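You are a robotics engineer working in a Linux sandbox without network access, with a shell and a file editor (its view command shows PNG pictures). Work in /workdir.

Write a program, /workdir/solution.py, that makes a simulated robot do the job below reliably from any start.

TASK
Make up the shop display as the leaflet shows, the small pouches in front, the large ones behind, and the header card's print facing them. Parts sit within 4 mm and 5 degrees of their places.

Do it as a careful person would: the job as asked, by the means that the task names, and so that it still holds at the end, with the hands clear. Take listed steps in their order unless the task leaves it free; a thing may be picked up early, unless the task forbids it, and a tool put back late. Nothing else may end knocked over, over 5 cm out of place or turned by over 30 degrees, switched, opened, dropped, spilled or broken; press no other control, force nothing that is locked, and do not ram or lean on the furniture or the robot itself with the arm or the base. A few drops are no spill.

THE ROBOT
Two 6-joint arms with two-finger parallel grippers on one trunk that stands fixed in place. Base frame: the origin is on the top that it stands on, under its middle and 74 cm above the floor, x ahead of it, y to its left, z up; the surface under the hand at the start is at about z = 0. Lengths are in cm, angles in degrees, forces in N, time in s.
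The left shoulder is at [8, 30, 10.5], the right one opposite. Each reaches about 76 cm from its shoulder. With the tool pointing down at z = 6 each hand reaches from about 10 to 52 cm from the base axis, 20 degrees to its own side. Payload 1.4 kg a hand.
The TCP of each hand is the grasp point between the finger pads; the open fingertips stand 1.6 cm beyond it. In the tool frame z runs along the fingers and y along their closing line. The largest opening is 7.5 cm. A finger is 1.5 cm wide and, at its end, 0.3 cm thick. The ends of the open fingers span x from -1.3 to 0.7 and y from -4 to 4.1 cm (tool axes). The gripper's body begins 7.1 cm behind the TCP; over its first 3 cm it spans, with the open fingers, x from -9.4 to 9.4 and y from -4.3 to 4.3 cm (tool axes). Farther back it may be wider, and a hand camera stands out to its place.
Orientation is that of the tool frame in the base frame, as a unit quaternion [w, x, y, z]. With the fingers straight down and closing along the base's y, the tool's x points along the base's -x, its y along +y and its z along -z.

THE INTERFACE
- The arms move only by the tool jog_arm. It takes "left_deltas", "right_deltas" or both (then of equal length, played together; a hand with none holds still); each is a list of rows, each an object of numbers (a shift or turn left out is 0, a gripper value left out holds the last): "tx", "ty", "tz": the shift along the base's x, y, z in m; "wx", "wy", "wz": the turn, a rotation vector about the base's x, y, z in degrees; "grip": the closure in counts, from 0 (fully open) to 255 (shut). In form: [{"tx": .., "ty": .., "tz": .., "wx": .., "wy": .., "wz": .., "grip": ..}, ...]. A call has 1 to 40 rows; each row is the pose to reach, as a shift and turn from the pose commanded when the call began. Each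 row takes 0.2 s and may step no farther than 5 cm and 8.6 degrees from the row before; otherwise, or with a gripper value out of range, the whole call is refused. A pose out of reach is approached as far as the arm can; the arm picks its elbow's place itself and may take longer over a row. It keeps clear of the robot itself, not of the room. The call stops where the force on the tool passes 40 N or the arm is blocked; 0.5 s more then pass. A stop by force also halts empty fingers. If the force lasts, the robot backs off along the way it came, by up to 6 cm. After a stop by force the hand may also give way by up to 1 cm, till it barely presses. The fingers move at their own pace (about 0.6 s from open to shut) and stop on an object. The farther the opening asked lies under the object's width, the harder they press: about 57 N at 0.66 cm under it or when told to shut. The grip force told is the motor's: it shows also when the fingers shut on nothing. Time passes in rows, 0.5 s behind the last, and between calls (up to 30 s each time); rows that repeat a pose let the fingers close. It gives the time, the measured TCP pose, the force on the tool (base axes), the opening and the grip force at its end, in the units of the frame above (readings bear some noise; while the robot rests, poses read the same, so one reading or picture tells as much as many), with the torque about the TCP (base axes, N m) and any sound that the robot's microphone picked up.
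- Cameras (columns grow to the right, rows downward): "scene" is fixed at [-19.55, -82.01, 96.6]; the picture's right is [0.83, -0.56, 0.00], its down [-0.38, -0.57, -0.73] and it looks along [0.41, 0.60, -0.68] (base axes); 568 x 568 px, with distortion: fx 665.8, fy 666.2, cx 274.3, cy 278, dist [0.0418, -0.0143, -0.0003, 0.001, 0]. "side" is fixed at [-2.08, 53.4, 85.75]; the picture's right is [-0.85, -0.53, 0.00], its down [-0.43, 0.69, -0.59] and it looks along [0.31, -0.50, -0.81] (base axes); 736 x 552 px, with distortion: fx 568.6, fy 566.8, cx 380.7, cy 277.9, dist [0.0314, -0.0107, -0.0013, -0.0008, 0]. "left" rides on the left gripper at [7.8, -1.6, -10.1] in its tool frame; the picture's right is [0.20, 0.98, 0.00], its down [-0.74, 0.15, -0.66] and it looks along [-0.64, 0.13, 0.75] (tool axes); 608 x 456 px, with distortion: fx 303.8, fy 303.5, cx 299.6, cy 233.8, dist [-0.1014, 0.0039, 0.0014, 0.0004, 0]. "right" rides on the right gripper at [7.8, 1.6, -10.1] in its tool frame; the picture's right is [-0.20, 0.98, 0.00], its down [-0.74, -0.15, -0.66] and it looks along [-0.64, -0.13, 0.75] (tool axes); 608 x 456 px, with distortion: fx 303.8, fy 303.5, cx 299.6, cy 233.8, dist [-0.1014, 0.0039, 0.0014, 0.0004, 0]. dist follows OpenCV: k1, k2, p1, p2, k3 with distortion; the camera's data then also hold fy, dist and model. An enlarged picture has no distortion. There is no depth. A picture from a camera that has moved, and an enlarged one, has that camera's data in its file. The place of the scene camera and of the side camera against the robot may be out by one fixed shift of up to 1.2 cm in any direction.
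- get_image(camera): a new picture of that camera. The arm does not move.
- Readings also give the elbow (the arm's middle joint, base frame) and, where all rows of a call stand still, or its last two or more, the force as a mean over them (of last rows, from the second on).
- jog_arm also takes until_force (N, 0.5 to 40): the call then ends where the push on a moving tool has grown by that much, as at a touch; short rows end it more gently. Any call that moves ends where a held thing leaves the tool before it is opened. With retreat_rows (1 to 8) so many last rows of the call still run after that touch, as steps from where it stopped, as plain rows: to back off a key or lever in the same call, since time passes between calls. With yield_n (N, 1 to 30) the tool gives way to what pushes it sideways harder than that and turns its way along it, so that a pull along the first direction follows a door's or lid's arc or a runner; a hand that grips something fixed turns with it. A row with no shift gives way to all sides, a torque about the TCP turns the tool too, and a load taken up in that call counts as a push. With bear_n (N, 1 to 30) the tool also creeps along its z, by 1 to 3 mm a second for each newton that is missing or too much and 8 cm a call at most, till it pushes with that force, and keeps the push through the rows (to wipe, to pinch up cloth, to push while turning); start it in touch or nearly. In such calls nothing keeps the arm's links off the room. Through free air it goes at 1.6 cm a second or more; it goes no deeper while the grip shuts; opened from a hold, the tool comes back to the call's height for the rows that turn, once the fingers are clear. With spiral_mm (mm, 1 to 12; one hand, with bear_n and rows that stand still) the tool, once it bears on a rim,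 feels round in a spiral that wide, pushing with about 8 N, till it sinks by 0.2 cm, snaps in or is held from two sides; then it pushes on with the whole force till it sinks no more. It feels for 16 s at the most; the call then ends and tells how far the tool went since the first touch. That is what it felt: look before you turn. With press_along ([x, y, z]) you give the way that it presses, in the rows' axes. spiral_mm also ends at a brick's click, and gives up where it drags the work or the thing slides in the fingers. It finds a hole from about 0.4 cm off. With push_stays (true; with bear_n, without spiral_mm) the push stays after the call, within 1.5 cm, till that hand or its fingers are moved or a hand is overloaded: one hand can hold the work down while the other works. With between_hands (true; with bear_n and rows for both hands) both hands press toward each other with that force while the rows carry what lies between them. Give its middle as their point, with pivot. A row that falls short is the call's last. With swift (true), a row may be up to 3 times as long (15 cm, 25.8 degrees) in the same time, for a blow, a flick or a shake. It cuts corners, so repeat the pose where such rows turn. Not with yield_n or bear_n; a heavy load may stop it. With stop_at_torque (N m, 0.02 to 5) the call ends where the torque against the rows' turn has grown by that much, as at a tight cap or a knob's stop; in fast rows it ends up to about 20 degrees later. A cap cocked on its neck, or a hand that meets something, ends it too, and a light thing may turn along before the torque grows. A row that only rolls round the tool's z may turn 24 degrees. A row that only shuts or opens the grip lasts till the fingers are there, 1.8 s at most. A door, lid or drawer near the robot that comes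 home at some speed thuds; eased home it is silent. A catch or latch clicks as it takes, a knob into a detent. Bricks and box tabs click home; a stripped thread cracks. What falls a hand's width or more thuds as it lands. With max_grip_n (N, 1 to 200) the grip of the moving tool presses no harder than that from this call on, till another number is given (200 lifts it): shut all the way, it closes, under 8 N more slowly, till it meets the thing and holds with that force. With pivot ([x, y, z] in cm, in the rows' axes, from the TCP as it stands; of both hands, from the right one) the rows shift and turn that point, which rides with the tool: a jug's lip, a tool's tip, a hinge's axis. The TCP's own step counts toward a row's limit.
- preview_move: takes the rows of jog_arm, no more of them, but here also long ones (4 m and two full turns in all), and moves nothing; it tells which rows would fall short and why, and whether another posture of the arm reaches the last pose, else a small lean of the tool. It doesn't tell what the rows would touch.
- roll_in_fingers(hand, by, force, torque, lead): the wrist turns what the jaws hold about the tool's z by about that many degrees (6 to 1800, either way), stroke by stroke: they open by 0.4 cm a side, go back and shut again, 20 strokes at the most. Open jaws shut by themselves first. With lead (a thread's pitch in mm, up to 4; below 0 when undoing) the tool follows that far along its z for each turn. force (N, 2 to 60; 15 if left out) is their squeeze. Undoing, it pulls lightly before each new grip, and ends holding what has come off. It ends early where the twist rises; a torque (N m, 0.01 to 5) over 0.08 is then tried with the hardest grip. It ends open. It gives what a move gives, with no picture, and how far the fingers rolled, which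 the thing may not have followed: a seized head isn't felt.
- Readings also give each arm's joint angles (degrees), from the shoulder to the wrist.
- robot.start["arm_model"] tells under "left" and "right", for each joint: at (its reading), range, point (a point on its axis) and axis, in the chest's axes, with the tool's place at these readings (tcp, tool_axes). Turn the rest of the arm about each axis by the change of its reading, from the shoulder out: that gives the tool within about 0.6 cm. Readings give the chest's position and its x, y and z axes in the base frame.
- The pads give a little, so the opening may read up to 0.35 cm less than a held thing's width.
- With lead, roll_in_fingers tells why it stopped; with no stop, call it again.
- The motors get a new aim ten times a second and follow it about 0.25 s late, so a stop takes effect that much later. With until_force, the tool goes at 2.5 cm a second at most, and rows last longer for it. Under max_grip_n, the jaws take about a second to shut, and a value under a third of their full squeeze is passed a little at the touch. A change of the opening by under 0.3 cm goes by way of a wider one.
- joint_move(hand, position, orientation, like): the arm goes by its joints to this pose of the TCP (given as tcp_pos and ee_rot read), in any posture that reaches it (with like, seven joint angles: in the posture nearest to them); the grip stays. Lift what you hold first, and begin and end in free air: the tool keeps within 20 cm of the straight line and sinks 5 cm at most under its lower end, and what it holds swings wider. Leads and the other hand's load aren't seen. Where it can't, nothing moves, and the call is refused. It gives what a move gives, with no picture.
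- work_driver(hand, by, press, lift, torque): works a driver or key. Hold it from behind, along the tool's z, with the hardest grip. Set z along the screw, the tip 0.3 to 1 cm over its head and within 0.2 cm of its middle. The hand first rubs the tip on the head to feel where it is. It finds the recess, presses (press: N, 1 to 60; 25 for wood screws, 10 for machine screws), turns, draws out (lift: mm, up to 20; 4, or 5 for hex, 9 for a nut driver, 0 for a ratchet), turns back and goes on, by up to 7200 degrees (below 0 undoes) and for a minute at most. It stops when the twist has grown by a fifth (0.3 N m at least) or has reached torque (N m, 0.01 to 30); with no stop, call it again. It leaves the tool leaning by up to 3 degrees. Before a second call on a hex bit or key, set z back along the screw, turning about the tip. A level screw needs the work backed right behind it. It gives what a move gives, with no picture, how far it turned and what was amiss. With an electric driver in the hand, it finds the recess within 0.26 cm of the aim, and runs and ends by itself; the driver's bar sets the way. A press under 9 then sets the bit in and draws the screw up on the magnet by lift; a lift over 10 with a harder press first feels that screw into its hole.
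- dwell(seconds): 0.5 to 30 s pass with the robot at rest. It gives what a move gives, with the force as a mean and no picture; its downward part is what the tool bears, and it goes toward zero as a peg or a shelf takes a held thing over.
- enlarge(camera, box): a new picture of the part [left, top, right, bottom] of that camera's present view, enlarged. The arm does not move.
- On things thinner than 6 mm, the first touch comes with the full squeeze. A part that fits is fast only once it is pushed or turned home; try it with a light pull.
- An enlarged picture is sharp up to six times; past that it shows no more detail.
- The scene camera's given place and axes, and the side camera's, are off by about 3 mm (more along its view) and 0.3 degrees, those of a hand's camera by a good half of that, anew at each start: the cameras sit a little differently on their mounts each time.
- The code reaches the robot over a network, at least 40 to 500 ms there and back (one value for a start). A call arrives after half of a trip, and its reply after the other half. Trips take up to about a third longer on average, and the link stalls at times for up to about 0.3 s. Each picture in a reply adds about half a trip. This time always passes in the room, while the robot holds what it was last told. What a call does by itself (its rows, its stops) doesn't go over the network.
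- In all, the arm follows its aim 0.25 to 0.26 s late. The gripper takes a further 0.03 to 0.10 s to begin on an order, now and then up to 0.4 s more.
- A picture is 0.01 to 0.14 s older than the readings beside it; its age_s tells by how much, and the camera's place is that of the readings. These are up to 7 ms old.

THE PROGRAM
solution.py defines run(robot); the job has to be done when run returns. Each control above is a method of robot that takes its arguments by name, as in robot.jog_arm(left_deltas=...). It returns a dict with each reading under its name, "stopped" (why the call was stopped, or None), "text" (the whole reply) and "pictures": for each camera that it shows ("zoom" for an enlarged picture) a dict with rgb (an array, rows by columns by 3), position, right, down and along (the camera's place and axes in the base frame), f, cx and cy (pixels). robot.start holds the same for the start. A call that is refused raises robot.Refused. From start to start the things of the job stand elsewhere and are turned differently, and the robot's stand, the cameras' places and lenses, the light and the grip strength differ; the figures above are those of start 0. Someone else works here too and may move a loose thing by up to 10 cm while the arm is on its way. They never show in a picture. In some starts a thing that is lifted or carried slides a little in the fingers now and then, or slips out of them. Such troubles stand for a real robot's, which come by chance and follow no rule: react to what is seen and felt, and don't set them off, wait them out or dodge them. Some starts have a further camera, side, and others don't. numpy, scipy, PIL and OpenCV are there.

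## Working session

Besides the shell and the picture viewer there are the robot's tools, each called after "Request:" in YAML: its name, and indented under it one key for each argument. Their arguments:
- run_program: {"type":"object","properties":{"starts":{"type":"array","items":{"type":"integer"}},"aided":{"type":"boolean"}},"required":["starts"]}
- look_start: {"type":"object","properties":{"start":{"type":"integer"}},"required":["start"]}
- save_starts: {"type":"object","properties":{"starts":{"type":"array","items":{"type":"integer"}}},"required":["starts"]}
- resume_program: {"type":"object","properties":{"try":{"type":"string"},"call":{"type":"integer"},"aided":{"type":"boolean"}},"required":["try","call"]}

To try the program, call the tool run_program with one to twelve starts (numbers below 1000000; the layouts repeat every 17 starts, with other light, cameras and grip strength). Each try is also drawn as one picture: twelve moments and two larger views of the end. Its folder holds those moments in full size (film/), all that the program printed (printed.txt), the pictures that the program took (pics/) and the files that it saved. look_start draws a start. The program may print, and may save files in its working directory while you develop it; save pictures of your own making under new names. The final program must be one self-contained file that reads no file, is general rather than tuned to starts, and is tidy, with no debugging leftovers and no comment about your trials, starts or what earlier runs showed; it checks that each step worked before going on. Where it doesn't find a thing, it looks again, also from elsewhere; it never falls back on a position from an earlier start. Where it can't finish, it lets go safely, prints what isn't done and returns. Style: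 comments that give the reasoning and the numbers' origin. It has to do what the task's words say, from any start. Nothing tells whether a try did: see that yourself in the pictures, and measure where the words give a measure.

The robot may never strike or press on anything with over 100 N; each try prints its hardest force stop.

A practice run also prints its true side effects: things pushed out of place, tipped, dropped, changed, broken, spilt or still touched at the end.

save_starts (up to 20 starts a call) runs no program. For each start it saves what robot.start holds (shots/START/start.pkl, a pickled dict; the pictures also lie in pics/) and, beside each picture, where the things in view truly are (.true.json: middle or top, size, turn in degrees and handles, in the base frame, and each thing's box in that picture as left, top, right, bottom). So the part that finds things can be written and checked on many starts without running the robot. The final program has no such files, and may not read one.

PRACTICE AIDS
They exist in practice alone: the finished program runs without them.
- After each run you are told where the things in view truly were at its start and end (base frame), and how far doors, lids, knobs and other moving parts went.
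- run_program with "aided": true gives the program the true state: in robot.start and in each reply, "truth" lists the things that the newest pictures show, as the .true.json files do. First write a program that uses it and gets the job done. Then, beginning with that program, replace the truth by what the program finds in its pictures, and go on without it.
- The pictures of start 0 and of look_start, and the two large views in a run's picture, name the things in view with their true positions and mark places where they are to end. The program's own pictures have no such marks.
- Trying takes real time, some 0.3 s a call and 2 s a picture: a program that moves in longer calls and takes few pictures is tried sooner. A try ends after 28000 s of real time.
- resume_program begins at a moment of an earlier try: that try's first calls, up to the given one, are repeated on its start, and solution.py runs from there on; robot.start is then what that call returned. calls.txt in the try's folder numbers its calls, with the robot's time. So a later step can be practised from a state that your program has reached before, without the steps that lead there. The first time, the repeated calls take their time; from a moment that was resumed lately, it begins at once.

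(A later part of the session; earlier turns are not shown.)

```bash
cd /workdir && cat src/a_base.py src/b_models.py
```

```text
"""Make up the shop display: dividers, pouches and header card, in the leaflet's order.

Lengths are in cm, angles in radians (DEG converts), poses are 4 x 4 matrices in the base frame.
"""
import itertools
from collections import namedtuple
from contextlib import suppress
from functools import cache

import cv2
import numpy as np
from scipy.spatial import ConvexHull
from scipy.spatial.transform import Rotation

DEG = np.pi / 180
UP = np.array([0.0, 0.0, 1.0])
RNG = np.random.default_rng(0)


class Trouble(Exception):
    """A step didn't go as planned."""


class Surprise(Trouble):
    """Something isn't where it was thought to be, so the table has to be looked over again."""


class NoWay(Trouble):
    """No clear way was found for an arm; it hasn't moved."""


class GiveUp(Exception):
    """Trying again hasn't helped."""


# A picture that shows nothing useful can upset the arithmetic too; that is met like other troubles.
FAULTS = (Trouble, ValueError, LookupError, cv2.error)


# ---------------------------------------------------------------------------------- poses

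def rot(vector):
    return cv2.Rodrigues(np.asarray(vector, float))[0]


def rotvec(R):
    return Rotation.from_matrix(R[:3, :3]).as_rotvec()


def pose(R=None, p=(0, 0, 0)):
    T = np.eye(4)
    if R is not None:
        T[:3, :3] = R
    T[:3, 3] = p
    return T


def shift(x=0.0, y=0.0, z=0.0):
    return pose(p=(x, y, z))


def turn(axis, angle):
    """Turn about coordinate axis 0, 1 or 2; an array of angles gives a stack of poses."""
    c, s = np.cos(angle), np.sin(angle)
    T = np.zeros(np.shape(angle) + (4, 4))
    i, j = (axis + 1) % 3, (axis + 2) % 3
    T[..., axis, axis] = T[..., 3, 3] = 1
    T[..., i, i] = T[..., j, j] = c
    T[..., i, j], T[..., j, i] = -s, s
    return T


def shifts(points):
    """A stack of pure shifts."""
    T = np.tile(np.eye(4), np.shape(points)[:-1] + (1, 1))
    T[..., :3, 3] = points
    return T


def planar(x, y, yaw=0.0):
    return shift(x, y) @ turn(2, yaw)


def heading(T):
    return np.arctan2(T[1, 0], T[0, 0])


def flatten(T):
    return planar(T[0, 3], T[1, 3], heading(T))


def upright(T):
    """The pose with its lean about its own x axis taken out."""
    return T @ turn(0, -np.arcsin(T[2, 1]))


def slant(T):
    """Angle between the frame's z axis and the vertical."""
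    return np.arccos(np.clip(T[..., 2, 2], -1, 1))


def inv(T):
    return pose(T[:3, :3].T, -T[:3, :3].T @ T[:3, 3])


def apply(T, points):
    return np.asarray(points, float) @ T[:3, :3].T + T[:3, 3]


def twist(x, centre):
    """Shift by x[:3] and turn by the rotation vector x[3:] about centre."""
    R = rot(x[3:])
    return pose(R, centre + x[:3] - R @ centre)


def difference(A, B):
    """Shift and rotation vector that take pose A to pose B."""
    return np.r_[B[:3, 3] - A[:3, 3], rotvec(B[:3, :3] @ A[:3, :3].T)]


def between(A, B, step=1.0, angle=4 * DEG):
    """Poses on the straight way from A (left out) to B."""
    d = difference(A, B)
    n = int(max(norm(d[:3]) / step, norm(d[3:]) / angle)) + 1
    return [twist(d * i / n, A[:3, 3]) @ A for i in range(1, n + 1)]


def norm(v):
    return np.linalg.norm(v, axis=-1)


def unit(v):
    return v / (norm(v)[..., None] + 1e-12)


def spread(cm, degrees, frame=None):
    """Covariance of a twist from its standard deviations along and about the frame's axes."""
    root = np.diag(np.r_[np.broadcast_to(cm, 3), np.broadcast_to(degrees, 3) * DEG] + 1e-6)
    if frame is not None:
        root = np.kron(np.eye(2), frame[:3, :3]) @ root
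    return root @ root.T


# ----------------------------------------------------------------------------- kinematics
# Link lengths and ranges are those of robot.start["arm_model"]. The six angles here are base,
# shoulder, elbow, wrist pitch, wrist yaw and roll, with the same signs for both arms.

ARM_BASE = {"left": shift(6.0, 30.0, 10.5), "right": shift(6.0, -30.0, 10.5)}
LIMITS = np.array([[-148, 148], [-88, 118], [-88, 85], [-88, 88], [-88, 88], [-118, 118]]) * DEG
JOINT_AXIS = (2, 1, 1, 1, 2, 0)
SHOULDER, UPPER_ARM, FOREARM, WRIST = 2.0, 26.4, (24.5, 6.0), 7.4
JOINT_STEP = [shift(), shift(SHOULDER), shift(z=UPPER_ARM), shift(FOREARM[0], 0, FOREARM[1]),
              shift(WRIST), shift()]
TOOL_OFFSET = np.array([4.4, 0.0, 16.63])
TOOL_TURN = turn(1, np.pi / 2)


def links(base, q):
    """Frames of the six links and the tool, for one set of angles or a stack of them."""
    T, frames = base, []
    for i in range(6):
        T = T @ JOINT_STEP[i] @ turn(JOINT_AXIS[i], q[..., i])
        frames.append(T)
    return np.stack(frames + [T @ TOOL_TURN @ shift(*TOOL_OFFSET)], -3)


def forward(base, q):
    return links(base, q)[..., 6, :, :]


def inverse(base, T):
    """Angles (elbow up) that give the tool pose T, or a stack of them; NaN if out of reach."""
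    wrist = inv(base) @ T @ shift(*-TOOL_OFFSET) @ TOOL_TURN.T
    x, y, z = np.moveaxis(wrist[..., :3, 3], -1, 0)
    swing = np.arctan2(y, x)
    M = turn(2, -swing) @ wrist
    pitch, yaw = np.arctan2(-M[..., 2, 0], M[..., 0, 0]), np.arcsin(np.clip(M[..., 1, 0], -1, 1))
    N = turn(2, -yaw) @ turn(1, -pitch) @ M
    r, h = np.hypot(x, y) - SHOULDER - WRIST * np.cos(pitch), z + WRIST * np.sin(pitch)
    d, fore = np.hypot(r, h), np.hypot(*FOREARM)
    d = np.where((d > 3) & (d < UPPER_ARM + fore - 0.01), d, np.nan)
    shoulder = np.arctan2(r, h) - np.arccos((UPPER_ARM ** 2 + d * d - fore ** 2) / (2 * UPPER_ARM * d))
    slope = (np.arctan2(UPPER_ARM * np.cos(shoulder) - h, r - UPPER_ARM * np.sin(shoulder))
             + np.arctan2(FOREARM[1], FOREARM[0]))
    return np.stack([swing, shoulder, slope - shoulder, (pitch - slope + np.pi) % (2 * np.pi) - np.pi, yaw,
                     np.arctan2(N[..., 2, 1], N[..., 1, 1])], -1)


def pointing(yaw, tilt=0.0, lean=0.0):
    """Tool with the fingers down and its camera looking toward the heading yaw. tilt swings the
    fingertips toward that heading, lean along their closing line."""
    return turn(2, yaw) @ turn(1, -tilt) @ turn(0, lean) @ turn(1, np.pi)
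# ------------------------------------------------------------------- models of the things

TABLE, WOOD, WHITE, NAVY, BLUE, ORANGE, RED, GREEN, UNKNOWN, PAPER, ROOM, INK = range(12)
# How each surface differs from the grey table: log brightness, warmth, greenness (see tones).
LOOK = np.array([[0, 0, 0], [0, 0.27, 0.01], [0.3, 0.05, 0], [-0.7, -0.4, -0.05], [-0.4, -0.5, -0.14],
                 [-0.1, 0.52, -0.1], [-0.45, 0.55, -0.29], [-0.2, 0.14, 0.33], [0, 0, 0], [0.4, 0.03, 0]])


def prism(outline, axis, low, high, material=WOOD):
    """A convex outline (in the other two axes, in their order) drawn out along an axis, as
    eight bounding planes, a material and its edges."""
    n, flat = len(outline), [a for a in range(3) if a != axis]
    corners = np.zeros((2, n, 3))
    corners[:, :, flat] = outline
    corners[0, :, axis], corners[1, :, axis] = sorted((low, high))
    following = np.roll(corners, -1, 1)
    planes = np.tile([0.0, 0.0, 0.0, 1e3], (8, 1))
    normals = unit(np.cross(following[0] - corners[0], np.eye(3)[axis]))
    normals *= np.sign(((corners[0] - corners[0].mean(0)) * normals).sum(1))[:, None]
    planes[:n] = np.c_[normals, (normals * corners[0]).sum(1)]
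    planes[n, [axis, 3]], planes[n + 1, [axis, 3]] = (-1, -min(low, high)), (1, max(low, high))
    edges = np.concatenate([np.stack([corners, following], 2).reshape(-1, 2, 3), corners.swapaxes(0, 1)])
    return planes, material, edges


def block(x, y, z, material=WOOD):
    return prism([(x[0], y[0]), (x[1], y[0]), (x[1], y[1]), (x[0], y[1])], 2, *z, material)


class Solid:
    """A thing made of prisms. If its front is given, that is the material of its -y faces."""

    def __init__(self, parts, front=None):
        self.planes = np.array([part[0] for part in parts], np.float32)
        self.materials = np.array([part[1] for part in parts])
        self.edges = np.concatenate([part[2] for part in parts])
        self.low, self.high = self.edges.min((0, 1)), self.edges.max((0, 1))
        self.front = front

    def lines(self, eye):
        return self.edges

    def skin(self, step):
        """Rows of point, normal times area and material, spread over its bounding box."""
        rows = []
        for axis, side in itertools.product(range(3), (-1, 1)):
            count = np.maximum(np.rint((self.high - self.low) / step), 1)
            count[axis] = 1
            size = (self.high - self.low) / count
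            material = self.front if self.front is not None and (axis, side) == (1, -1) else self.materials[0]
            if np.delete(size, axis).min() > 2 * CARD:
                for index in np.ndindex(*count.astype(int)):
                    point = self.low + (np.add(index, 0.5) + side * np.eye(3)[axis] / 2) * size
                    rows.append([*point, *(side * np.eye(3)[axis] * size.prod() / size[axis]), material])
        return np.array(rows)

    def cast(self, eye, rays):
        """Distance (inf for a miss), material and normal where the rays first meet it."""
        normals = self.planes[..., :3].swapaxes(0, 1)
        slope = (normals.reshape(-1, 3) @ rays.T.astype(np.float32)).reshape(8, -1, len(rays))
        slope[np.abs(slope) < 1e-7] = 1e-7
        t = (self.planes[..., 3].T - normals @ eye.astype(np.float32))[..., None] / slope
        enter, leave = np.where(slope < 0, t, -1e9), np.where(slope > 0, t, 1e9).min(0)
        first = enter.max(0)
        first = np.where((first < leave) & (first > 0), first, np.inf)
        part, ray = first.argmin(0), np.arange(len(rays))
        normal, material = normals[enter[:, part, ray].argmax(0), part], self.materials[part]
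        if self.front is not None:
            material = np.where(normal[:, 1] < -0.9, self.front, material)
        return first[part, ray], material, normal


class Round:
    """A thing of stacked cones round z; the profile lists (z, radius, material from there up)."""

    def __init__(self, profile):
        self.z, self.r, self.materials = (np.array(column) for column in zip(*profile))
        self.slope = np.diff(self.r) / np.diff(self.z)
        self.low = np.array([-self.r.max(), -self.r.max(), self.z[0]])
        self.high = np.array([self.r.max(), self.r.max(), self.z[-1]])

    def lines(self, eye):
        """Its rings, and the two outlines of each cone as seen from the eye."""
        def at(i, angle):
            return np.stack(np.broadcast_arrays(self.r[i] * np.cos(angle), self.r[i] * np.sin(angle), self.z[i]), -1)

        rings = at(np.arange(len(self.z))[:, None], np.linspace(0, 2 * np.pi, 37))
        cone = np.arange(len(self.slope))
        cosine = (self.r[:-1] + self.slope * (eye[2] - self.z[:-1])) / np.hypot(eye[0], eye[1])
        cone = cone[np.abs(cosine) < 1]
        angles = np.arctan2(eye[1], eye[0]) + np.arccos(cosine[cone]) * np.array([[-1], [1]])
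        return np.concatenate([np.stack([rings[:, :-1], rings[:, 1:]], 2).reshape(-1, 2, 3),
                               np.stack([at(cone, angles), at(cone + 1, angles)], 2).reshape(-1, 2, 3)])

    def skin(self, step):
        rows = []
        for z0, z1, r0, r1, material in zip(self.z, self.z[1:], self.r, self.r[1:], self.materials):
            rings = max(round(np.hypot(z1 - z0, r1 - r0) / step), 1)
            for u in (np.arange(rings) + 0.5) / rings:
                z, r = z0 + u * (z1 - z0), r0 + u * (r1 - r0)
                count = max(round(2 * np.pi * r / step), 2)
                for angle in (np.arange(count) + len(rows) * 0.618) * 2 * np.pi / count:
                    out = np.array([np.cos(angle), np.sin(angle), 0])
                    normal = ((z1 - z0) * out + (r0 - r1) * UP) * 2 * np.pi * r / count / rings
                    rows.append([*(r * out + z * UP), *normal, material])
        return np.array(rows)

    def cast(self, eye, rays):
        k, r = self.slope[:, None], (self.r[:-1] + self.slope * (eye[2] - self.z[:-1]))[:, None]
        a = (rays[:, :2] ** 2).sum(1) - (k * rays[:, 2]) ** 2
        b = rays[:, :2] @ eye[:2] - r * k * rays[:, 2]
        with np.errstate(invalid="ignore", divide="ignore"):
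            t = (-b - np.sqrt(b * b - a * (eye[:2] @ eye[:2] - r * r))) / a
            z = eye[2] + t * rays[:, 2]
            t = np.where((z >= self.z[:-1, None]) & (z <= self.z[1:, None]) & (t > 0), t, np.inf)
        # Shading is too uneven on cloth to be foretold, so no normal is given.
        return t.min(0), self.materials[t.argmin(0)], np.zeros_like(rays)


# Sizes below were measured in close-up pictures.
# Tray frame: origin under its middle, x along it, +y toward the header's slot.
TRAY_X, TRAY_Y, TRAY_HEIGHT, WALL, FLOOR = 13.4, 10.45, 4.4, 0.6, 0.6
GUIDE_Y, CROSS_X, SLOT_Y = (-3.517, 2.817), (-6.4, 0.0, 6.4), 9.65
ROW_Y, COLUMN_X = (-6.7, -0.35, 6.0), (-9.6, -3.2, 3.2, 9.6)
CARD, DIVIDER_HEIGHT = 0.3, 3.8
# Rack frame: origin under its middle, x along the cards, +y toward the header card.
RACK_FLOOR, RACK_DEPTH, RACK_PITCH = 0.8, 1.5, 3.6
POUCH_RADIUS, POUCH_HEIGHTS = 2.2, (7.1, 8.9, 10.7)
COLOURS = {BLUE: "blue", ORANGE: "orange", RED: "red", GREEN: "green"}
LEAFLET_HALF, LEAFLET_LENGTH, LEAFLET_LEAN, LEAFLET_FOOT = 21.0, 30.3, 30 * DEG, 20.5


def make_tray():
    def lip(back, face, bottom):
        """Cross-section of a rib or wall with a lead-in chamfer on its face."""
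        return [(back, bottom), (face, bottom), (face, TRAY_HEIGHT - 0.45),
                (face - np.sign(face - back) * 0.23, TRAY_HEIGHT), (back, TRAY_HEIGHT)]

    x, y, z = TRAY_X - WALL, TRAY_Y - WALL, (0, TRAY_HEIGHT)
    parts = [block((-x, x), (-TRAY_Y, -y), z), block((-x, x), (-y, y), (0, FLOOR)),
             prism(lip(TRAY_Y, y, 0), 0, -x, x), prism(lip(SLOT_Y - 0.5, SLOT_Y - 0.2, FLOOR), 0, -x, x)]
    for end in (-1, 1):
        parts.append(block((end * x, end * TRAY_X), (-TRAY_Y, TRAY_Y), z))
        parts += [prism(lip(guide + side * 0.6, guide + side * 0.2, FLOOR), 0, end * x, end * (x - 0.6))
                  for guide in GUIDE_Y for side in (-1, 1)]
    parts.append(block((-x, x), (-TRAY_Y - 0.004, -TRAY_Y), (0.6, 3.9), WHITE))
    parts += [block((column - 2.9, column + 2.9), (-TRAY_Y - 0.008, -TRAY_Y), (1.05, 3.45), colour)
              for column, colour in zip(COLUMN_X, COLOURS)]
    return Solid(parts)


def make_divider(half, slots, slots_up, material):
    """Card frame: origin in the middle of the lower edge, x along it, z up."""
    top, root, mouth = DIVIDER_HEIGHT, DIVIDER_HEIGHT - 1.95, DIVIDER_HEIGHT - 0.44
    outlines, ends = [[(-half, 0), (half, 0), (half, root), (-half, root)]], [-half, *slots, half]
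    for a, b in zip(ends, ends[1:]):
        left = [(a, top), (a, root)] if a == -half else [(a + 0.4, top), (a + 0.19, mouth), (a + 0.19, root)]
        right = [(b, root), (b, top)] if b == half else [(b - 0.19, root), (b - 0.19, mouth), (b - 0.4, top)]
        outlines.append(left + right)
    return Solid([prism([(x, z if slots_up else top - z) for x, z in outline], 1, -CARD / 2, CARD / 2, material)
                  for outline in outlines])


def make_rack():
    parts = [block((-7.4, 7.4), (-10.2, 10.2), (0, RACK_FLOOR))]
    for y, end, side in itertools.product((np.arange(6) - 2.5) * RACK_PITCH, (-1, 1), (-1, 1)):
        parts.append(block((end * 4.7, end * 6.8), (y + side * 0.2, y + side * 0.8), (RACK_FLOOR, RACK_FLOOR + RACK_DEPTH)))
    return Solid(parts)


def make_pouch(height, colour):
    """Pouch frame: origin in the middle of its foot, z up. The white band and the gathered top
    are alike in all sizes."""
    top = [(4.14, 2.19, WHITE), (1.86, POUCH_RADIUS, colour), (1.35, 2.1, colour), (1.0, 1.84, colour),
           (0.55, 0.85, colour), (0.01, 0.9, colour), (0, 0, colour)]
    return Round([(0, 0, colour), (0.01, 1.86, colour), (0.3, 2.17, colour)]
                 + [(height - below, radius, material) for below, radius, material in top])


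def make_leaflet():
    """Leaflet frame: origin under the middle of its lower edge, x away from the reader."""
    x, z = LEAFLET_LENGTH * np.sin(LEAFLET_LEAN), LEAFLET_LENGTH * np.cos(LEAFLET_LEAN)
    return Solid([prism([(-0.3, 0.1), (0.1, 0), (x + 0.1, z), (x - 0.3, z + 0.1)], 1, -LEAFLET_HALF, LEAFLET_HALF, PAPER)])


TRAY, RACK, LEAFLET = make_tray(), make_rack(), make_leaflet()
LONG = make_divider(12.7, CROSS_X, True, WOOD)
SHORT = make_divider(9.4, (-3.167, 3.167), False, WHITE)
HEADER = Solid([block((-12.6, 12.6), (-CARD / 2, CARD / 2), (0, 16.5))], front=NAVY)
# The cards as they stand in the rack; the tall header leans back by 3 degrees.
RACKED = [(card, shift(0, (i - 2.5) * RACK_PITCH, RACK_FLOOR) @ turn(0, -3 * DEG * (card is HEADER)))
          for i, card in enumerate([SHORT] * 3 + [LONG] * 2 + [HEADER])]


# The mast between the arms, as rods (end, end, radius).
MAST = [((0, 0, 0), (0, 0, 6), 5.5), ((1, 0, 9), (-15, 0, 54), 2.4), ((-15.5, 0, 55), (-17.5, 0, 62), 3.3)]


def cast(things, eye, rays):
    """Distance, material and normal of what each ray meets first among (solid, pose) pairs."""
    distance, material = np.full(len(rays), np.inf), np.full(len(rays), TABLE)
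    normal = np.zeros_like(rays)
    for solid, T in things:
        origin, local = apply(inv(T), eye), rays @ T[:3, :3] + 1e-9
        t = (np.stack([solid.low - 0.01, solid.high + 0.01]) - origin)[:, None] / local
        near = np.flatnonzero(t.min(0).max(1) < np.minimum(t.max(0).min(1), distance))
        if len(near):
            t, m, n = solid.cast(origin, local[near])
            nearer = t < distance[near]
            hit = near[nearer]
            distance[hit], material[hit], normal[hit] = t[nearer], m[nearer], n[nearer] @ T[:3, :3].T
    return distance, material, normal


def moved(M, things):
    return [(solid, M @ T) for solid, T in things]
```

```bash
cd /workdir && cat src/c_vision.py src/d_find.py
```

```text
# ------------------------------------------------------------- fitting models to pictures

TONE_WEIGHT = np.array([1.0, 2.0, 2.0])


def tones(rgb):
    """Log brightness, warmth and greenness; the 30 keeps dark grain from reading as colour."""
    total = rgb.sum(-1) + 30
    red, green, blue = rgb[..., 0], rgb[..., 1], rgb[..., 2]
    return np.stack([np.log(total), (red - blue) / total, (green - (red + blue) / 2) / total], -1)


def picture_pose(picture):
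    u, _, vt = np.linalg.svd(np.array([picture["right"], picture["down"], picture["along"]], float).T)
    return pose(u @ vt, picture["position"])


class View:
    """A picture, its camera's pose T, and the pixels that the robot itself covers."""

    def __init__(self, picture, T=None):
        self.rgb, self.lens, self.clutter = picture["rgb"], None, np.False_
        self.height, self.width = self.rgb.shape[:2]
        self.focal = np.array([picture["f"], picture.get("fy", picture["f"])], float)
        self.centre = np.array([picture["cx"], picture["cy"]], float)
        self.dist = np.array(picture.get("dist", np.zeros(5)), float)
        self.T = picture_pose(picture) if T is None else T
        self.smooth = cv2.GaussianBlur(self.rgb.astype(np.float32), (0, 0), 0.7)
        self.covered = np.zeros((self.height, self.width), np.uint8)

    @property
    def eye(self):
        return self.T[:3, 3]

    def project(self, points):
        """Pixels and depths."""
        Q = (points - self.eye) @ self.T[:3, :3]
        x, y = Q[..., 0] / np.maximum(Q[..., 2], 0.5), Q[..., 1] / np.maximum(Q[..., 2], 0.5)
        k1, k2, p1, p2, _ = self.dist
        r2 = np.minimum(x * x + y * y, 2.5)
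        gain = 1 + k1 * r2 + k2 * r2 * r2
        bent = np.stack([x * gain + 2 * p1 * x * y + p2 * (r2 + 2 * x * x),
                         y * gain + 2 * p2 * x * y + p1 * (r2 + 2 * y * y)], -1)
        return bent * self.focal + self.centre, Q[..., 2]

    def slack(self, points):
        """Pixels that an edge there may be out by: one, and 0.6 mm for the error of the models."""
        return np.hypot(1, 0.06 * self.focal[0] / np.maximum(norm(points - self.eye), 6))

    def rays(self, pixels):
        xy = cv2.undistortPoints(((pixels - self.centre) / self.focal).reshape(-1, 1, 2), np.eye(3), self.dist)
        return unit(np.c_[xy[:, 0], np.ones(len(xy))] @ self.T[:3, :3].T)

    def lookup(self, image, pixels):
        column = np.clip(np.rint(pixels[..., 0]), 0, self.width - 1).astype(int)
        return image[np.clip(np.rint(pixels[..., 1]), 0, self.height - 1).astype(int), column]

    def shows(self, points, border=4):
        """The points' pixels, and whether they are in the picture and not covered."""
        pixels, depth = self.project(points)
        inside = (pixels > border).all(-1) & (pixels < np.array([self.width, self.height]) - 1 - border).all(-1)
        return pixels, inside & (depth > 2) & (self.lookup(self.covered, pixels) == 0)

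    def cover_spheres(self, centres, radii):
        around = np.linspace(0, 2 * np.pi, 12, endpoint=False)[:, None]
        for centre, radius in zip(centres, radii):
            sight = unit(centre - self.eye)
            a = unit(np.cross(sight, self.T[:3, 1]))
            self.cover_hull(centre + radius * (np.cos(around) * a + np.sin(around) * np.cross(sight, a)))

    def cover_hull(self, points):
        pixels, depth = self.project(points)
        if depth.min() > 1:
            cv2.fillConvexPoly(self.covered, cv2.convexHull(np.rint(pixels).astype(np.int32)), 1)

    def cover_gripper(self, tool, opening, pad=0.2):
        """The camera's own fingers and body, as convex pieces with a margin for the mount."""
        # Finger sections: z, x from, x to, thickness.
        sections = [(1.6, -0.65, 0.65, 0.27), (-1.3, -3.0, 0.7, 0.65), (-6.8, -8.5, 0.7, 2.7), (-8.5, -10, 0.7, 2.7)]
        for side, pair in itertools.product((-1, 1), zip(sections, sections[1:])):
            self.cover_hull(apply(tool, [(x, side * (opening / 2 + y), z + pad) for z, a, b, thick in pair
                                         for x in (a - pad, b + pad) for y in (-pad, thick + pad)]))
        self.cover_hull(apply(tool, list(itertools.product((-6, 1), (-4.6, 4.6), (-6.2, -10.5)))))


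class Edges:
    """Points along the visible edges of some things, each with the direction across it in the
    picture and the change of tone that is expected in that direction. Offsets across an edge are
    counted in steps of its slack."""

    def __init__(self, view, targets, others=(), gap=5):
        lines = np.concatenate([apply(T, solid.lines(apply(inv(T), view.eye))) for solid, T in targets])
        along = lines[:, 1] - lines[:, 0]
        ends = view.project(lines)[0]
        length = (np.minimum(norm(ends[:, 1] - ends[:, 0]), norm(along) * view.focal[0] / 6)
                  / view.slack(lines.mean(1)))
        count = np.minimum(length / gap + (np.arange(len(lines)) * 0.618) % 1, 300).astype(int)
        line = np.repeat(np.arange(len(lines)), count)
        share = (np.arange(len(line)) - np.repeat(np.cumsum(count) - count, count) + 0.5) / count[line]
        points = lines[line, 0] + along[line] * share[:, None]
        keep = np.unique(np.rint(points / 0.03).astype(int) @ (1, 1 << 16, 1 << 32), return_index=True)[1]
        keep = keep[view.shows(points[keep])[1]]
        points, along = points[keep], unit(along[line[keep]])

        # An edge shows where the rays just to either side of it meet different surfaces.
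        reach, sight = norm(points - view.eye), unit(points - view.eye)
        across = unit(np.cross(sight, along))
        (near_a, mat_a, normal_a), (near_b, mat_b, normal_b) = (
            cast([*targets, *others], view.eye, unit(points + side * 0.012 * across - view.eye)) for side in (-1, 1))
        change = LOOK[mat_b] - LOOK[mat_a]
        # Faces that look up are lighter; wood is lighter or darker than the table by the light.
        change[:, 0] += 0.45 * (normal_b[:, 2] - normal_a[:, 2]) - 0.2 * (norm(normal_b) - norm(normal_a))
        change[(mat_a != mat_b) & (np.minimum(mat_a, mat_b) <= WOOD)
               & ~np.isin(np.maximum(mat_a, mat_b), (WHITE, NAVY, PAPER)), 0] = 0
        change *= TONE_WEIGHT
        with np.errstate(invalid="ignore"):
            # A hollow corner only darkens softly, so it can't be placed.
            hollow = ((np.abs(near_a - near_b) < 0.35) & (mat_a == mat_b)
                      & (((normal_b - normal_a) * across).sum(1) < 0))
        keep = ((np.abs(np.minimum(near_a, near_b) - reach) < 0.35) & ~hollow & (norm(change) > 0.15)
                & (mat_a != UNKNOWN) & (mat_b != UNKNOWN))
        self.view, self.points, self.change = view, points[keep], unit(change[keep])
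        self.pixels = view.project(self.points)[0]
        self.along = unit(view.project(self.points + 0.02 * along[keep])[0] - self.pixels)
        sideways = view.project(self.points + 0.02 * across[keep])[0] - self.pixels
        self.slack = view.slack(self.points)[:, None]
        self.across = unit(sideways - (sideways * self.along).sum(1)[:, None] * self.along) * self.slack

    def __len__(self):
        return len(self.points)

    def move(self, M):
        self.points = apply(M, self.points)
        self.pixels = self.view.project(self.points)[0]

    def jacobian(self, centre):
        """Steps across each edge for a unit of each part of a twist about centre."""
        return np.stack([((self.view.project(apply(twist(x, centre), self.points))[0] - self.pixels)
                          * self.across).sum(1) * 1e3 for x in 1e-3 * np.eye(6)], 1) / self.slack ** 2

    def profiles(self, reach, rows=slice(None)):
        """Offsets across the edges in half steps, and at each the change of tone in the expected
        direction and the plain contrast."""
        offsets, rgb = np.arange(-reach - 1, reach + 1.01, 0.5), 0
        for aside in (-1.5, 0, 1.5):
            at = ((self.pixels[rows] + aside * self.along[rows])[:, None]
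                  + self.across[rows, None] * offsets[:, None]).astype(np.float32)
            rgb = rgb + cv2.remap(self.view.smooth, at, None, cv2.INTER_LINEAR, borderMode=cv2.BORDER_REPLICATE) / 3
        tone = tones(rgb) * TONE_WEIGHT
        strength = ((tone[:, 4:] - tone[:, :-4]) * self.change[rows, None]).sum(2)
        strength *= self.view.lookup(self.view.covered, at[:, 2:-2]) == 0
        return offsets[2:-2], strength.astype(np.float32), norm(rgb[:, 3:-1] - rgb[:, 1:-3])

    def match(self, reach):
        """Offset of the best fitting edge in the picture within reach, and whether there is one."""
        offsets, strength, contrast = self.profiles(reach)
        peak = (strength >= cv2.dilate(strength, np.ones((1, 5)))) & (strength > 0.035)
        peak[:, [0, 1, -2, -1]] = False
        score = peak * np.minimum(strength, 0.2) * np.exp(-0.5 * (offsets / (0.6 * reach)) ** 2)
        row, k = np.arange(len(self)), np.clip(score.argmax(1), 3, len(offsets) - 4)
        k += contrast[row[:, None], k[:, None] + np.arange(-2, 3)].argmax(1) - 2
        a, b, c = (contrast[row, k + i] for i in (-1, 0, 1))
        return offsets[k] + 0.5 * np.clip((a - c) / np.minimum(2 * (a - 2 * b + c), -1e-6), -0.5, 0.5), score.max(1) > 0


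def rough_twist(edge_sets, centre, covariance):
    """Search the prior for the twist that lays the most edge points on edges of the pictures:
    random tries, then ever finer ones round the best."""
    root = np.linalg.cholesky(covariance)
    rows = slice(None, None, 1 + sum(map(len, edge_sets)) // 350)
    J = np.concatenate([edges.jacobian(centre)[rows] @ root for edges in edge_sets]).astype(np.float32)
    scatter = np.percentile(norm(J), 70)
    reach = int(np.clip(3 * scatter, 6, 120))
    strength = np.concatenate([edges.profiles(reach, rows)[1] for edges in edge_sets])
    peak = (strength > 0.042) & (strength >= cv2.dilate(strength, np.ones((1, 5))))
    index, width = np.arange(peak.shape[1]), peak.shape[1]
    before = index - np.maximum.accumulate(np.where(peak, index, -999), 1)
    after = np.minimum.accumulate(np.where(peak, index, 999)[:, ::-1], 1)[:, ::-1] - index
    to_peak = np.minimum(before, after) / 2
    tries, step, tolerance = np.vstack([np.zeros(6), RNG.normal(size=(4000, 6))]), 0.5, max(scatter / 4, 1.2)
    while True:
        table = np.exp(-0.5 * (to_peak / tolerance) ** 2)
        table -= table.mean(1, keepdims=True)
        table[:, [0, -1]] = 0
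        column = np.clip(2 * (tries.astype(np.float32) @ J.T + reach) + 0.5, 0, width - 1).astype(int)
        score = table.ravel()[column + np.arange(len(J)) * width].mean(1) - 0.002 * (tries ** 2).sum(1)
        best = tries[np.argsort(-score)[:60]]
        if tolerance <= 1.2 and step < 0.1:
            return root @ best[0]
        tolerance, step = max(tolerance * 0.75, 1.2), step * 0.72
        shape = np.linalg.cholesky(np.linalg.inv(2 * J.T @ J / len(J) / tolerance ** 2 + np.eye(6) / max(step, 0.15) ** 2))
        tries = np.vstack([best, np.repeat(best, 25, 0) + RNG.normal(size=(1500, 6)) @ shape.T])


class Fit:
    """The rigid move M of the targets that lays their edges on those in the views, given a prior
    covariance about centre. count edge points agree to a step; share is their part of all, and
    worst their part of those that tell the level direction which fits least."""

    def __init__(self, views, targets, others, centre, covariance, search=True):
        def sample(x):
            sets = [Edges(view, moved(twist(x, centre), targets), others) for view in views]
            return [edges for edges in sets if len(edges) > 3]

        self.M, self.centre, self.information = np.eye(4), centre, np.zeros((6, 6))
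        self.covariance, self.count, self.share, self.worst, self.expected = covariance, 0, 0.0, 0.0, 0
        x, prior = np.zeros(6), np.linalg.inv(covariance)
        edge_sets = sample(x)
        if search and edge_sets:
            x = rough_twist(edge_sets, centre, covariance)
            edge_sets = sample(x)
        for reach in (6, 5, 4, 3, 3):
            if reach == 4:
                edge_sets = sample(x)
            if not edge_sets:
                return
            offsets, found = (np.concatenate(part) for part in zip(*[edges.match(reach) for edges in edge_sets]))
            J = np.concatenate([edges.jacobian(centre + x[:3]) for edges in edge_sets])
            dx = np.zeros(6)
            for _ in range(6):
                # Neighbouring points err alike, so each counts as if it were good to 2.5 steps.
                weight = found / (1 + ((offsets - J @ dx) / (0.25 * reach)) ** 2) ** 2 / 6
                information = J.T @ (J * weight[:, None])
                dx = np.linalg.solve(information + prior, J.T @ (weight * offsets) - prior @ x)
            for edges in edge_sets:
                edges.move(twist(dx, centre + x[:3]))
            x = np.r_[x[:3] + dx[:3], rotvec(rot(dx[3:]) @ rot(x[3:]))]
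        self.x, self.M, self.information = x, twist(x, centre), information
        self.covariance = np.linalg.inv(information + prior)
        agree = found & (np.abs(offsets - J @ dx) < 1)
        self.expected, self.count, self.share = len(found), int(agree.sum()), agree.mean()
        J = unit(J[:, :2])
        self.worst = np.linalg.eigvals(np.linalg.solve(J.T @ J + 4 * np.eye(2), J[agree].T @ J[agree] + 2 * np.eye(2))).real.min()

    @property
    def good(self):
        """Fits that hold have shares of 0.55 to 0.95, those that miss mostly under 0.45."""
        return self.share > 0.5 and self.count > 20

    @property
    def firm(self):
        """A box that has slid along its sides still fits half of its edges."""
        return self.good and self.worst > 0.4
# --------------------------------------------------------- searching the whole table top

def likelihoods():
    """Log chance of each colour class in a picture (columns) for each true material (rows)."""
    table = np.full((INK + 1, UNKNOWN + 1), 0.015)
    for material, chances in {
            TABLE: {TABLE: 0.7, WHITE: 0.17, WOOD: 0.04}, ROOM: {TABLE: 0.25, WHITE: 0.6, WOOD: 0.15},
            WOOD: {WOOD: 0.8, TABLE: 0.06, WHITE: 0.03}, WHITE: {WHITE: 0.4, TABLE: 0.5, WOOD: 0.06},
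            PAPER: {WHITE: 0.75, TABLE: 0.12, WOOD: 0.1}, INK: {WOOD: 0.75, WHITE: 0.15, TABLE: 0.1},
            NAVY: {NAVY: 0.5, BLUE: 0.3, TABLE: 0.08, WHITE: 0.06},
            **{c: {c: 0.85, TABLE: 0.04, WHITE: 0.02, WOOD: 0.02} for c in COLOURS}}.items():
        table[material, list(chances)] = list(chances.values())
    table[BLUE, NAVY], table[:, UNKNOWN] = 0.1, 1
    return np.log(table).astype(np.float32)


LIKELIHOOD = likelihoods()
TABLE_TOP = np.array([(x, y, 0.0) for x in range(4, 62, 2) for y in range(-50, 62, 2)])


def balanced(view):
    """Hue, saturation and value, after the grey table has given the white balance."""
    pixels, shown = view.shows(TABLE_TOP)
    samples = view.lookup(view.smooth, pixels[shown]) if shown.sum() > 40 else view.smooth[::8, ::8].reshape(-1, 3)
    saturation = 1 - samples.min(1) / (samples.max(1) + 1)
    samples = samples[saturation <= max(min(np.percentile(saturation, 60), 0.22), np.percentile(saturation, 10))]
    grey = np.median(samples[samples.sum(1) >= np.percentile(samples.sum(1), 20)], 0)
    return cv2.split(cv2.cvtColor(view.smooth / grey.astype(np.float32), cv2.COLOR_RGB2HSV))


def colour_classes(view):
    """Each pixel's material by its hue."""
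    hue, saturation, value = balanced(view)
    hue = (hue + 30) % 360 - 30
    seen = np.where(value > 1.2, WHITE, TABLE).astype(np.uint8)
    for material, low, high, least in ((WOOD, 20, 48, 0.26), (ORANGE, 7, 23, 0.55), (RED, -15, 7, 0.45),
                                       (GREEN, 70, 130, 0.4), (NAVY, 210, 250, 0.27), (BLUE, 215, 250, 0.62)):
        seen[(hue > low) & (hue <= high) & (saturation > least) & (value > 0.12)] = material
    return seen


def print_classes(view):
    """WHITE for paper and wall alike, WOOD for anything printed on white."""
    _, saturation, value = balanced(view)
    size = int(view.focal[0] * 10 / norm(view.eye - (55, 15, 10))) | 1
    lightness = cv2.blur(value * (1 - saturation), (size // 10 | 1,) * 2)
    paper = cv2.morphologyEx(lightness, cv2.MORPH_CLOSE, np.ones((size, size), np.uint8))
    return np.where(paper < 1.05, TABLE, np.where(lightness < 0.8 * paper, WOOD, WHITE)).astype(np.uint8)


def skin_of(things, step):
    rows = [(solid.skin(step), T) for solid, T in things]
    return np.vstack([np.c_[apply(T, skin[:, :3]), skin[:, 3:6] @ T[:3, :3].T, skin[:, 6]] for skin, T in rows])


def grid(x, y, step):
    return np.array([(a, b, 0.0) for a in np.arange(x[0], x[1] + 1e-6, step) for b in np.arange(y[0], y[1] + 1e-6, step)])


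def around(p, half, step):
    return p + grid((-half, half), (-half, half), step)


def in_front(things, eye, points):
    """Which of the points have none of the things between them and the eye."""
    return cast(things, eye, unit(points - eye))[0] > norm(points - eye) - 0.5


class Survey:
    """Tells how much better the pictures' colours are explained with a thing at some place than
    without it: the gain in log chance, summed over its visible surface in square cm."""

    CELL = 3

    def __init__(self, views, classify=colour_classes):
        self.views, self.seen = views, [classify(view) for view in views]
        for view, seen in zip(views, self.seen):
            seen[view.covered > 0] = seen[[0, -1]] = seen[:, [0, -1]] = UNKNOWN
        self.rays = [view.rays(np.mgrid[:view.height:self.CELL, :view.width:self.CELL].reshape(2, -1).T[:, ::-1]
                               + (self.CELL - 1) / 2) for view in views]

    def layer(self, things):
        """Distance and material of the things on a coarse raster of each picture."""
        return [cast(things, view.eye, rays)[:2] for view, rays in zip(self.views, self.rays)]

    @staticmethod
    def merge(layers):
        merged = []
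        for stack in zip(*layers):
            distance, material = (np.array(part) for part in zip(*stack))
            merged.append((distance.min(0), np.take_along_axis(material, distance.argmin(0)[None], 0)[0]))
        return merged

    def contradictions(self, things):
        """Raster cells of each picture with a colour missing or a pouch's colour in excess; two
        cells, about a centimetre, are allowed for."""
        def near(image, *materials):
            return cv2.dilate(np.isin(image, materials).astype(np.uint8), np.ones((5, 5))) > 0

        for seen, (_, material) in zip(self.seen, self.layer(things)):
            seen = seen[::self.CELL, ::self.CELL]
            material = material.reshape(seen.shape)
            odd = (material == WOOD) & ~near(seen, WOOD, ORANGE, UNKNOWN)
            for colour in COLOURS:
                alike = {BLUE: NAVY, ORANGE: WOOD}.get(colour, colour)
                odd |= (material == colour) & ~near(seen, colour, alike, UNKNOWN)
                odd |= (seen == colour) & ~near(material, colour, alike, PAPER)
            yield cv2.morphologyEx(odd.astype(np.uint8), cv2.MORPH_OPEN, np.ones((2, 2))) > 0

    def probe(self, skin, places, things=()):
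        """For a skin shifted to each of the places: what every picture shows at its points. What the
        things in the skin hide of it is worked out once for each 20 cm square of places."""
        probes, squares = [], np.unique((places - places.min(0)) // 20 @ (1, 100, 0), return_inverse=True)[1]
        for view, seen in zip(self.views, self.seen):
            points = (places[:, None] + skin[:, :3]).astype(np.float32)
            to_eye = view.eye.astype(np.float32) - points
            distance = np.sqrt(np.einsum("ijk,ijk->ij", to_eye, to_eye))
            area = np.einsum("ijk,jk->ij", to_eye, skin[:, 3:6].astype(np.float32)) / distance
            for square in range(squares.max() + 1 if things else 0):
                area[squares == square] *= in_front(things, view.eye - places[squares == square].mean(0), skin[:, :3])
            place, point = np.nonzero(area > 0)
            pixels, depth = view.project(points[place, point])
            column, row = np.clip(pixels + 0.5, 0, (view.width - 1, view.height - 1)).astype(np.int32).T
            shown = (depth > 3) & (seen[row, column] != UNKNOWN)
            place, point, column, row = place[shown], point[shown], column[shown], row[shown]
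            probes.append((place.astype(np.int32), point.astype(np.int16), seen[row, column],
                           row // self.CELL * -(-view.width // self.CELL) + column // self.CELL,
                           distance[place, point], area[place, point]))
        return probes, len(places)

    def gains(self, probe, materials, backdrop):
        probes, count = probe
        total, materials = np.zeros(count), materials.astype(int)
        for (place, point, seen, cell, distance, area), (far, behind) in zip(probes, backdrop):
            gain = LIKELIHOOD[materials[point], seen] - LIKELIHOOD[behind[cell], seen]
            total += np.bincount(place, gain * area * (distance < far[cell] + 0.3), count)
        return total

    def best_poses(self, skin, places, turns, backdrop, count, step, things=()):
        """The best few distinct (gain, pose) among the places and turns, each refined."""
        def scores(T, spots):
            turned = np.c_[apply(T, skin[:, :3]), skin[:, 3:6] @ T[:3, :3].T]
            return self.gains(self.probe(turned, spots, moved(T, things)), skin[:, 6], backdrop)

        table, found = np.array([scores(T, places) for T in turns]), []
        for _ in range(count):
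            k, i = np.unravel_index(table.argmax(), table.shape)
            alike = [norm(rotvec(T @ inv(turns[k]))) < 25 * DEG for T in turns]
            table[np.ix_(alike, norm(places - places[i]) < 2.6 * step)] = -np.inf
            T, place = turns[k], places[i]
            for scale in (1, 0.4):
                spots = around(place, step * scale, step * scale / 2)
                options = [turn(2, angle * scale * DEG) @ T for angle in (-6, -3, 0, 3, 6)]
                local = np.array([scores(option, spots) for option in options])
                k, i = np.unravel_index(local.argmax(), local.shape)
                T, place = options[k], spots[i]
            found.append((local.max(), shift(*place) @ T))
        return sorted(found, key=lambda entry: -entry[0])


def yaws(low, high, step):
    return turn(2, np.arange(low, high, step) * DEG)


def best_fitting(views, poses, things, others, covariance):
    """Of several rough poses of the things, the one whose edges fit best, with the count and
    share of fitting edge points. Each picture is fitted alone, as each camera errs its own way."""
    results = []
    for T in poses:
        fits = [Fit([view], moved(T, things), others, T[:3, 3], covariance) for view in views]
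        best = max(fits, key=lambda fit: 2 * fit.count - fit.expected)
        # With the camera's error, the thing seems above or below the table: follow the line of sight.
        seen, eye = best.M @ T, views[fits.index(best)].eye
        seen[:3, 3] -= (seen[:3, 3] - eye) * seen[2, 3] / (seen[2, 3] - eye[2])
        results.append((sum(max(2.5 * fit.count - fit.expected, 0) for fit in fits), flatten(seen), best))
    return max(results, key=lambda result: result[0])[1:]


ROUGH = spread((1.2, 1.2, 1), (0.5, 0.5, 3))


def find_tray(survey, backdrop, places, contents, others, guesses):
    """The tray's outline doesn't tell front from back; the edges of its labels and slot do."""
    rough = survey.best_poses(skin_of(contents, 3), places, yaws(0, 180 if len(contents) == 1 else 360, 12), backdrop, 4, 2, contents)
    poses = [T @ turn(2, flip) for gain, T in rough if gain >= min(0.5 * rough[0][0], rough[0][0]) for flip in (0, np.pi)]
    return best_fitting(survey.views, guesses + poses, contents, others, ROUGH)


def find_rack(survey, backdrop, places, contents, others, guesses):
    rough = survey.best_poses(skin_of(contents, 3), places, yaws(0, 360, 12), backdrop, 4, 2, contents)
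    return best_fitting(survey.views, guesses + [T for _, T in rough], contents, others, ROUGH)


def find_leaflet(views, places, others):
    """The wall is as white as the sheet, so it is told by where its title and pictures are."""
    pictures = ([(10, 28.9, 10, 1), (10, 5.2, 3.2, 3.2), (-10, 5, 4.4, 3.4)] + [(y, 22.1, 3.9, 2.3) for y in (15, 5, -5, -15)]
                + [(15, 13.3, 3.9, 2.3), (5, 13.2, 2.8, 2.5), (-5, 13.3, 2.4, 2.5)])
    lean = turn(1, LEAFLET_LEAN)
    rows = [[*apply(lean, (-0.3, y, z)), *apply(lean, (-4, 0, 0)),
             INK if any(abs(y - a) < wide and abs(z - b) < high for a, b, wide, high in pictures) else PAPER]
            for y in np.arange(-19, 20, 2) for z in np.arange(1, 30, 2)]
    survey = Survey(views, print_classes)
    backdrop = [(distance, np.full_like(material, ROOM)) for distance, material in survey.layer(others)]
    return survey.best_poses(np.array(rows), places, yaws(-70, 71, 10), backdrop, 5, 2.5)[0]


def find_pouches(survey, backdrop, places, solids):
    """Gain and place of each standing pouch. They hide one another, so each in turn is put at its
    best place among the others, and pouches of one colour are tried in each other's places."""
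    skins = [solid.skin(1.3) for solid in solids]
    probes = {}
    for solid, skin in zip(solids, skins):
        if solid.high[2] not in probes:
            probes[solid.high[2]] = survey.probe(skin, places)
    spot, layers, gain = {}, {}, {}

    def best(i, leave_out, near=None):
        rest = [j for j in spot if j not in leave_out]
        behind = survey.merge([backdrop] + [layers[j] for j in rest])

        def pick(spots, probe):
            gains = survey.gains(probe, skins[i][:, 6], behind)
            for j in rest:
                gains[norm(spots - spot[j]) < 2 * POUCH_RADIUS - 0.6] = -np.inf
            return gains.max(), spots[gains.argmax()]

        if near is None:
            near = pick(places, probes[solids[i].high[2]])[1]
        spots = around(near, 1.8, 0.3)
        return pick(spots, survey.probe(skins[i], spots))

    def put(i, found):
        gain[i], spot[i] = found
        layers[i] = survey.layer([(solids[i], shift(*spot[i]))])

    order = sorted(range(len(solids)), key=lambda i: -solids[i].high[2])
    for _ in range(4):
        before = dict(spot)
        for i in order:
            put(i, best(i, [i]))
        for i, j in itertools.combinations(order, 2):
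            if solids[i].materials[0] == solids[j].materials[0]:
                kept, swapped = ([best(i, [i, j], spot[a]), best(j, [i, j], spot[b])] for a, b in ((i, j), (j, i)))
                if swapped[0][0] + swapped[1][0] > kept[0][0] + kept[1][0]:
                    put(i, swapped[0])
                    put(j, swapped[1])
        if before and all(norm(before[i] - spot[i]) < 0.7 for i in order):
            break
    return [(gain[i], spot[i]) for i in range(len(solids))]
```

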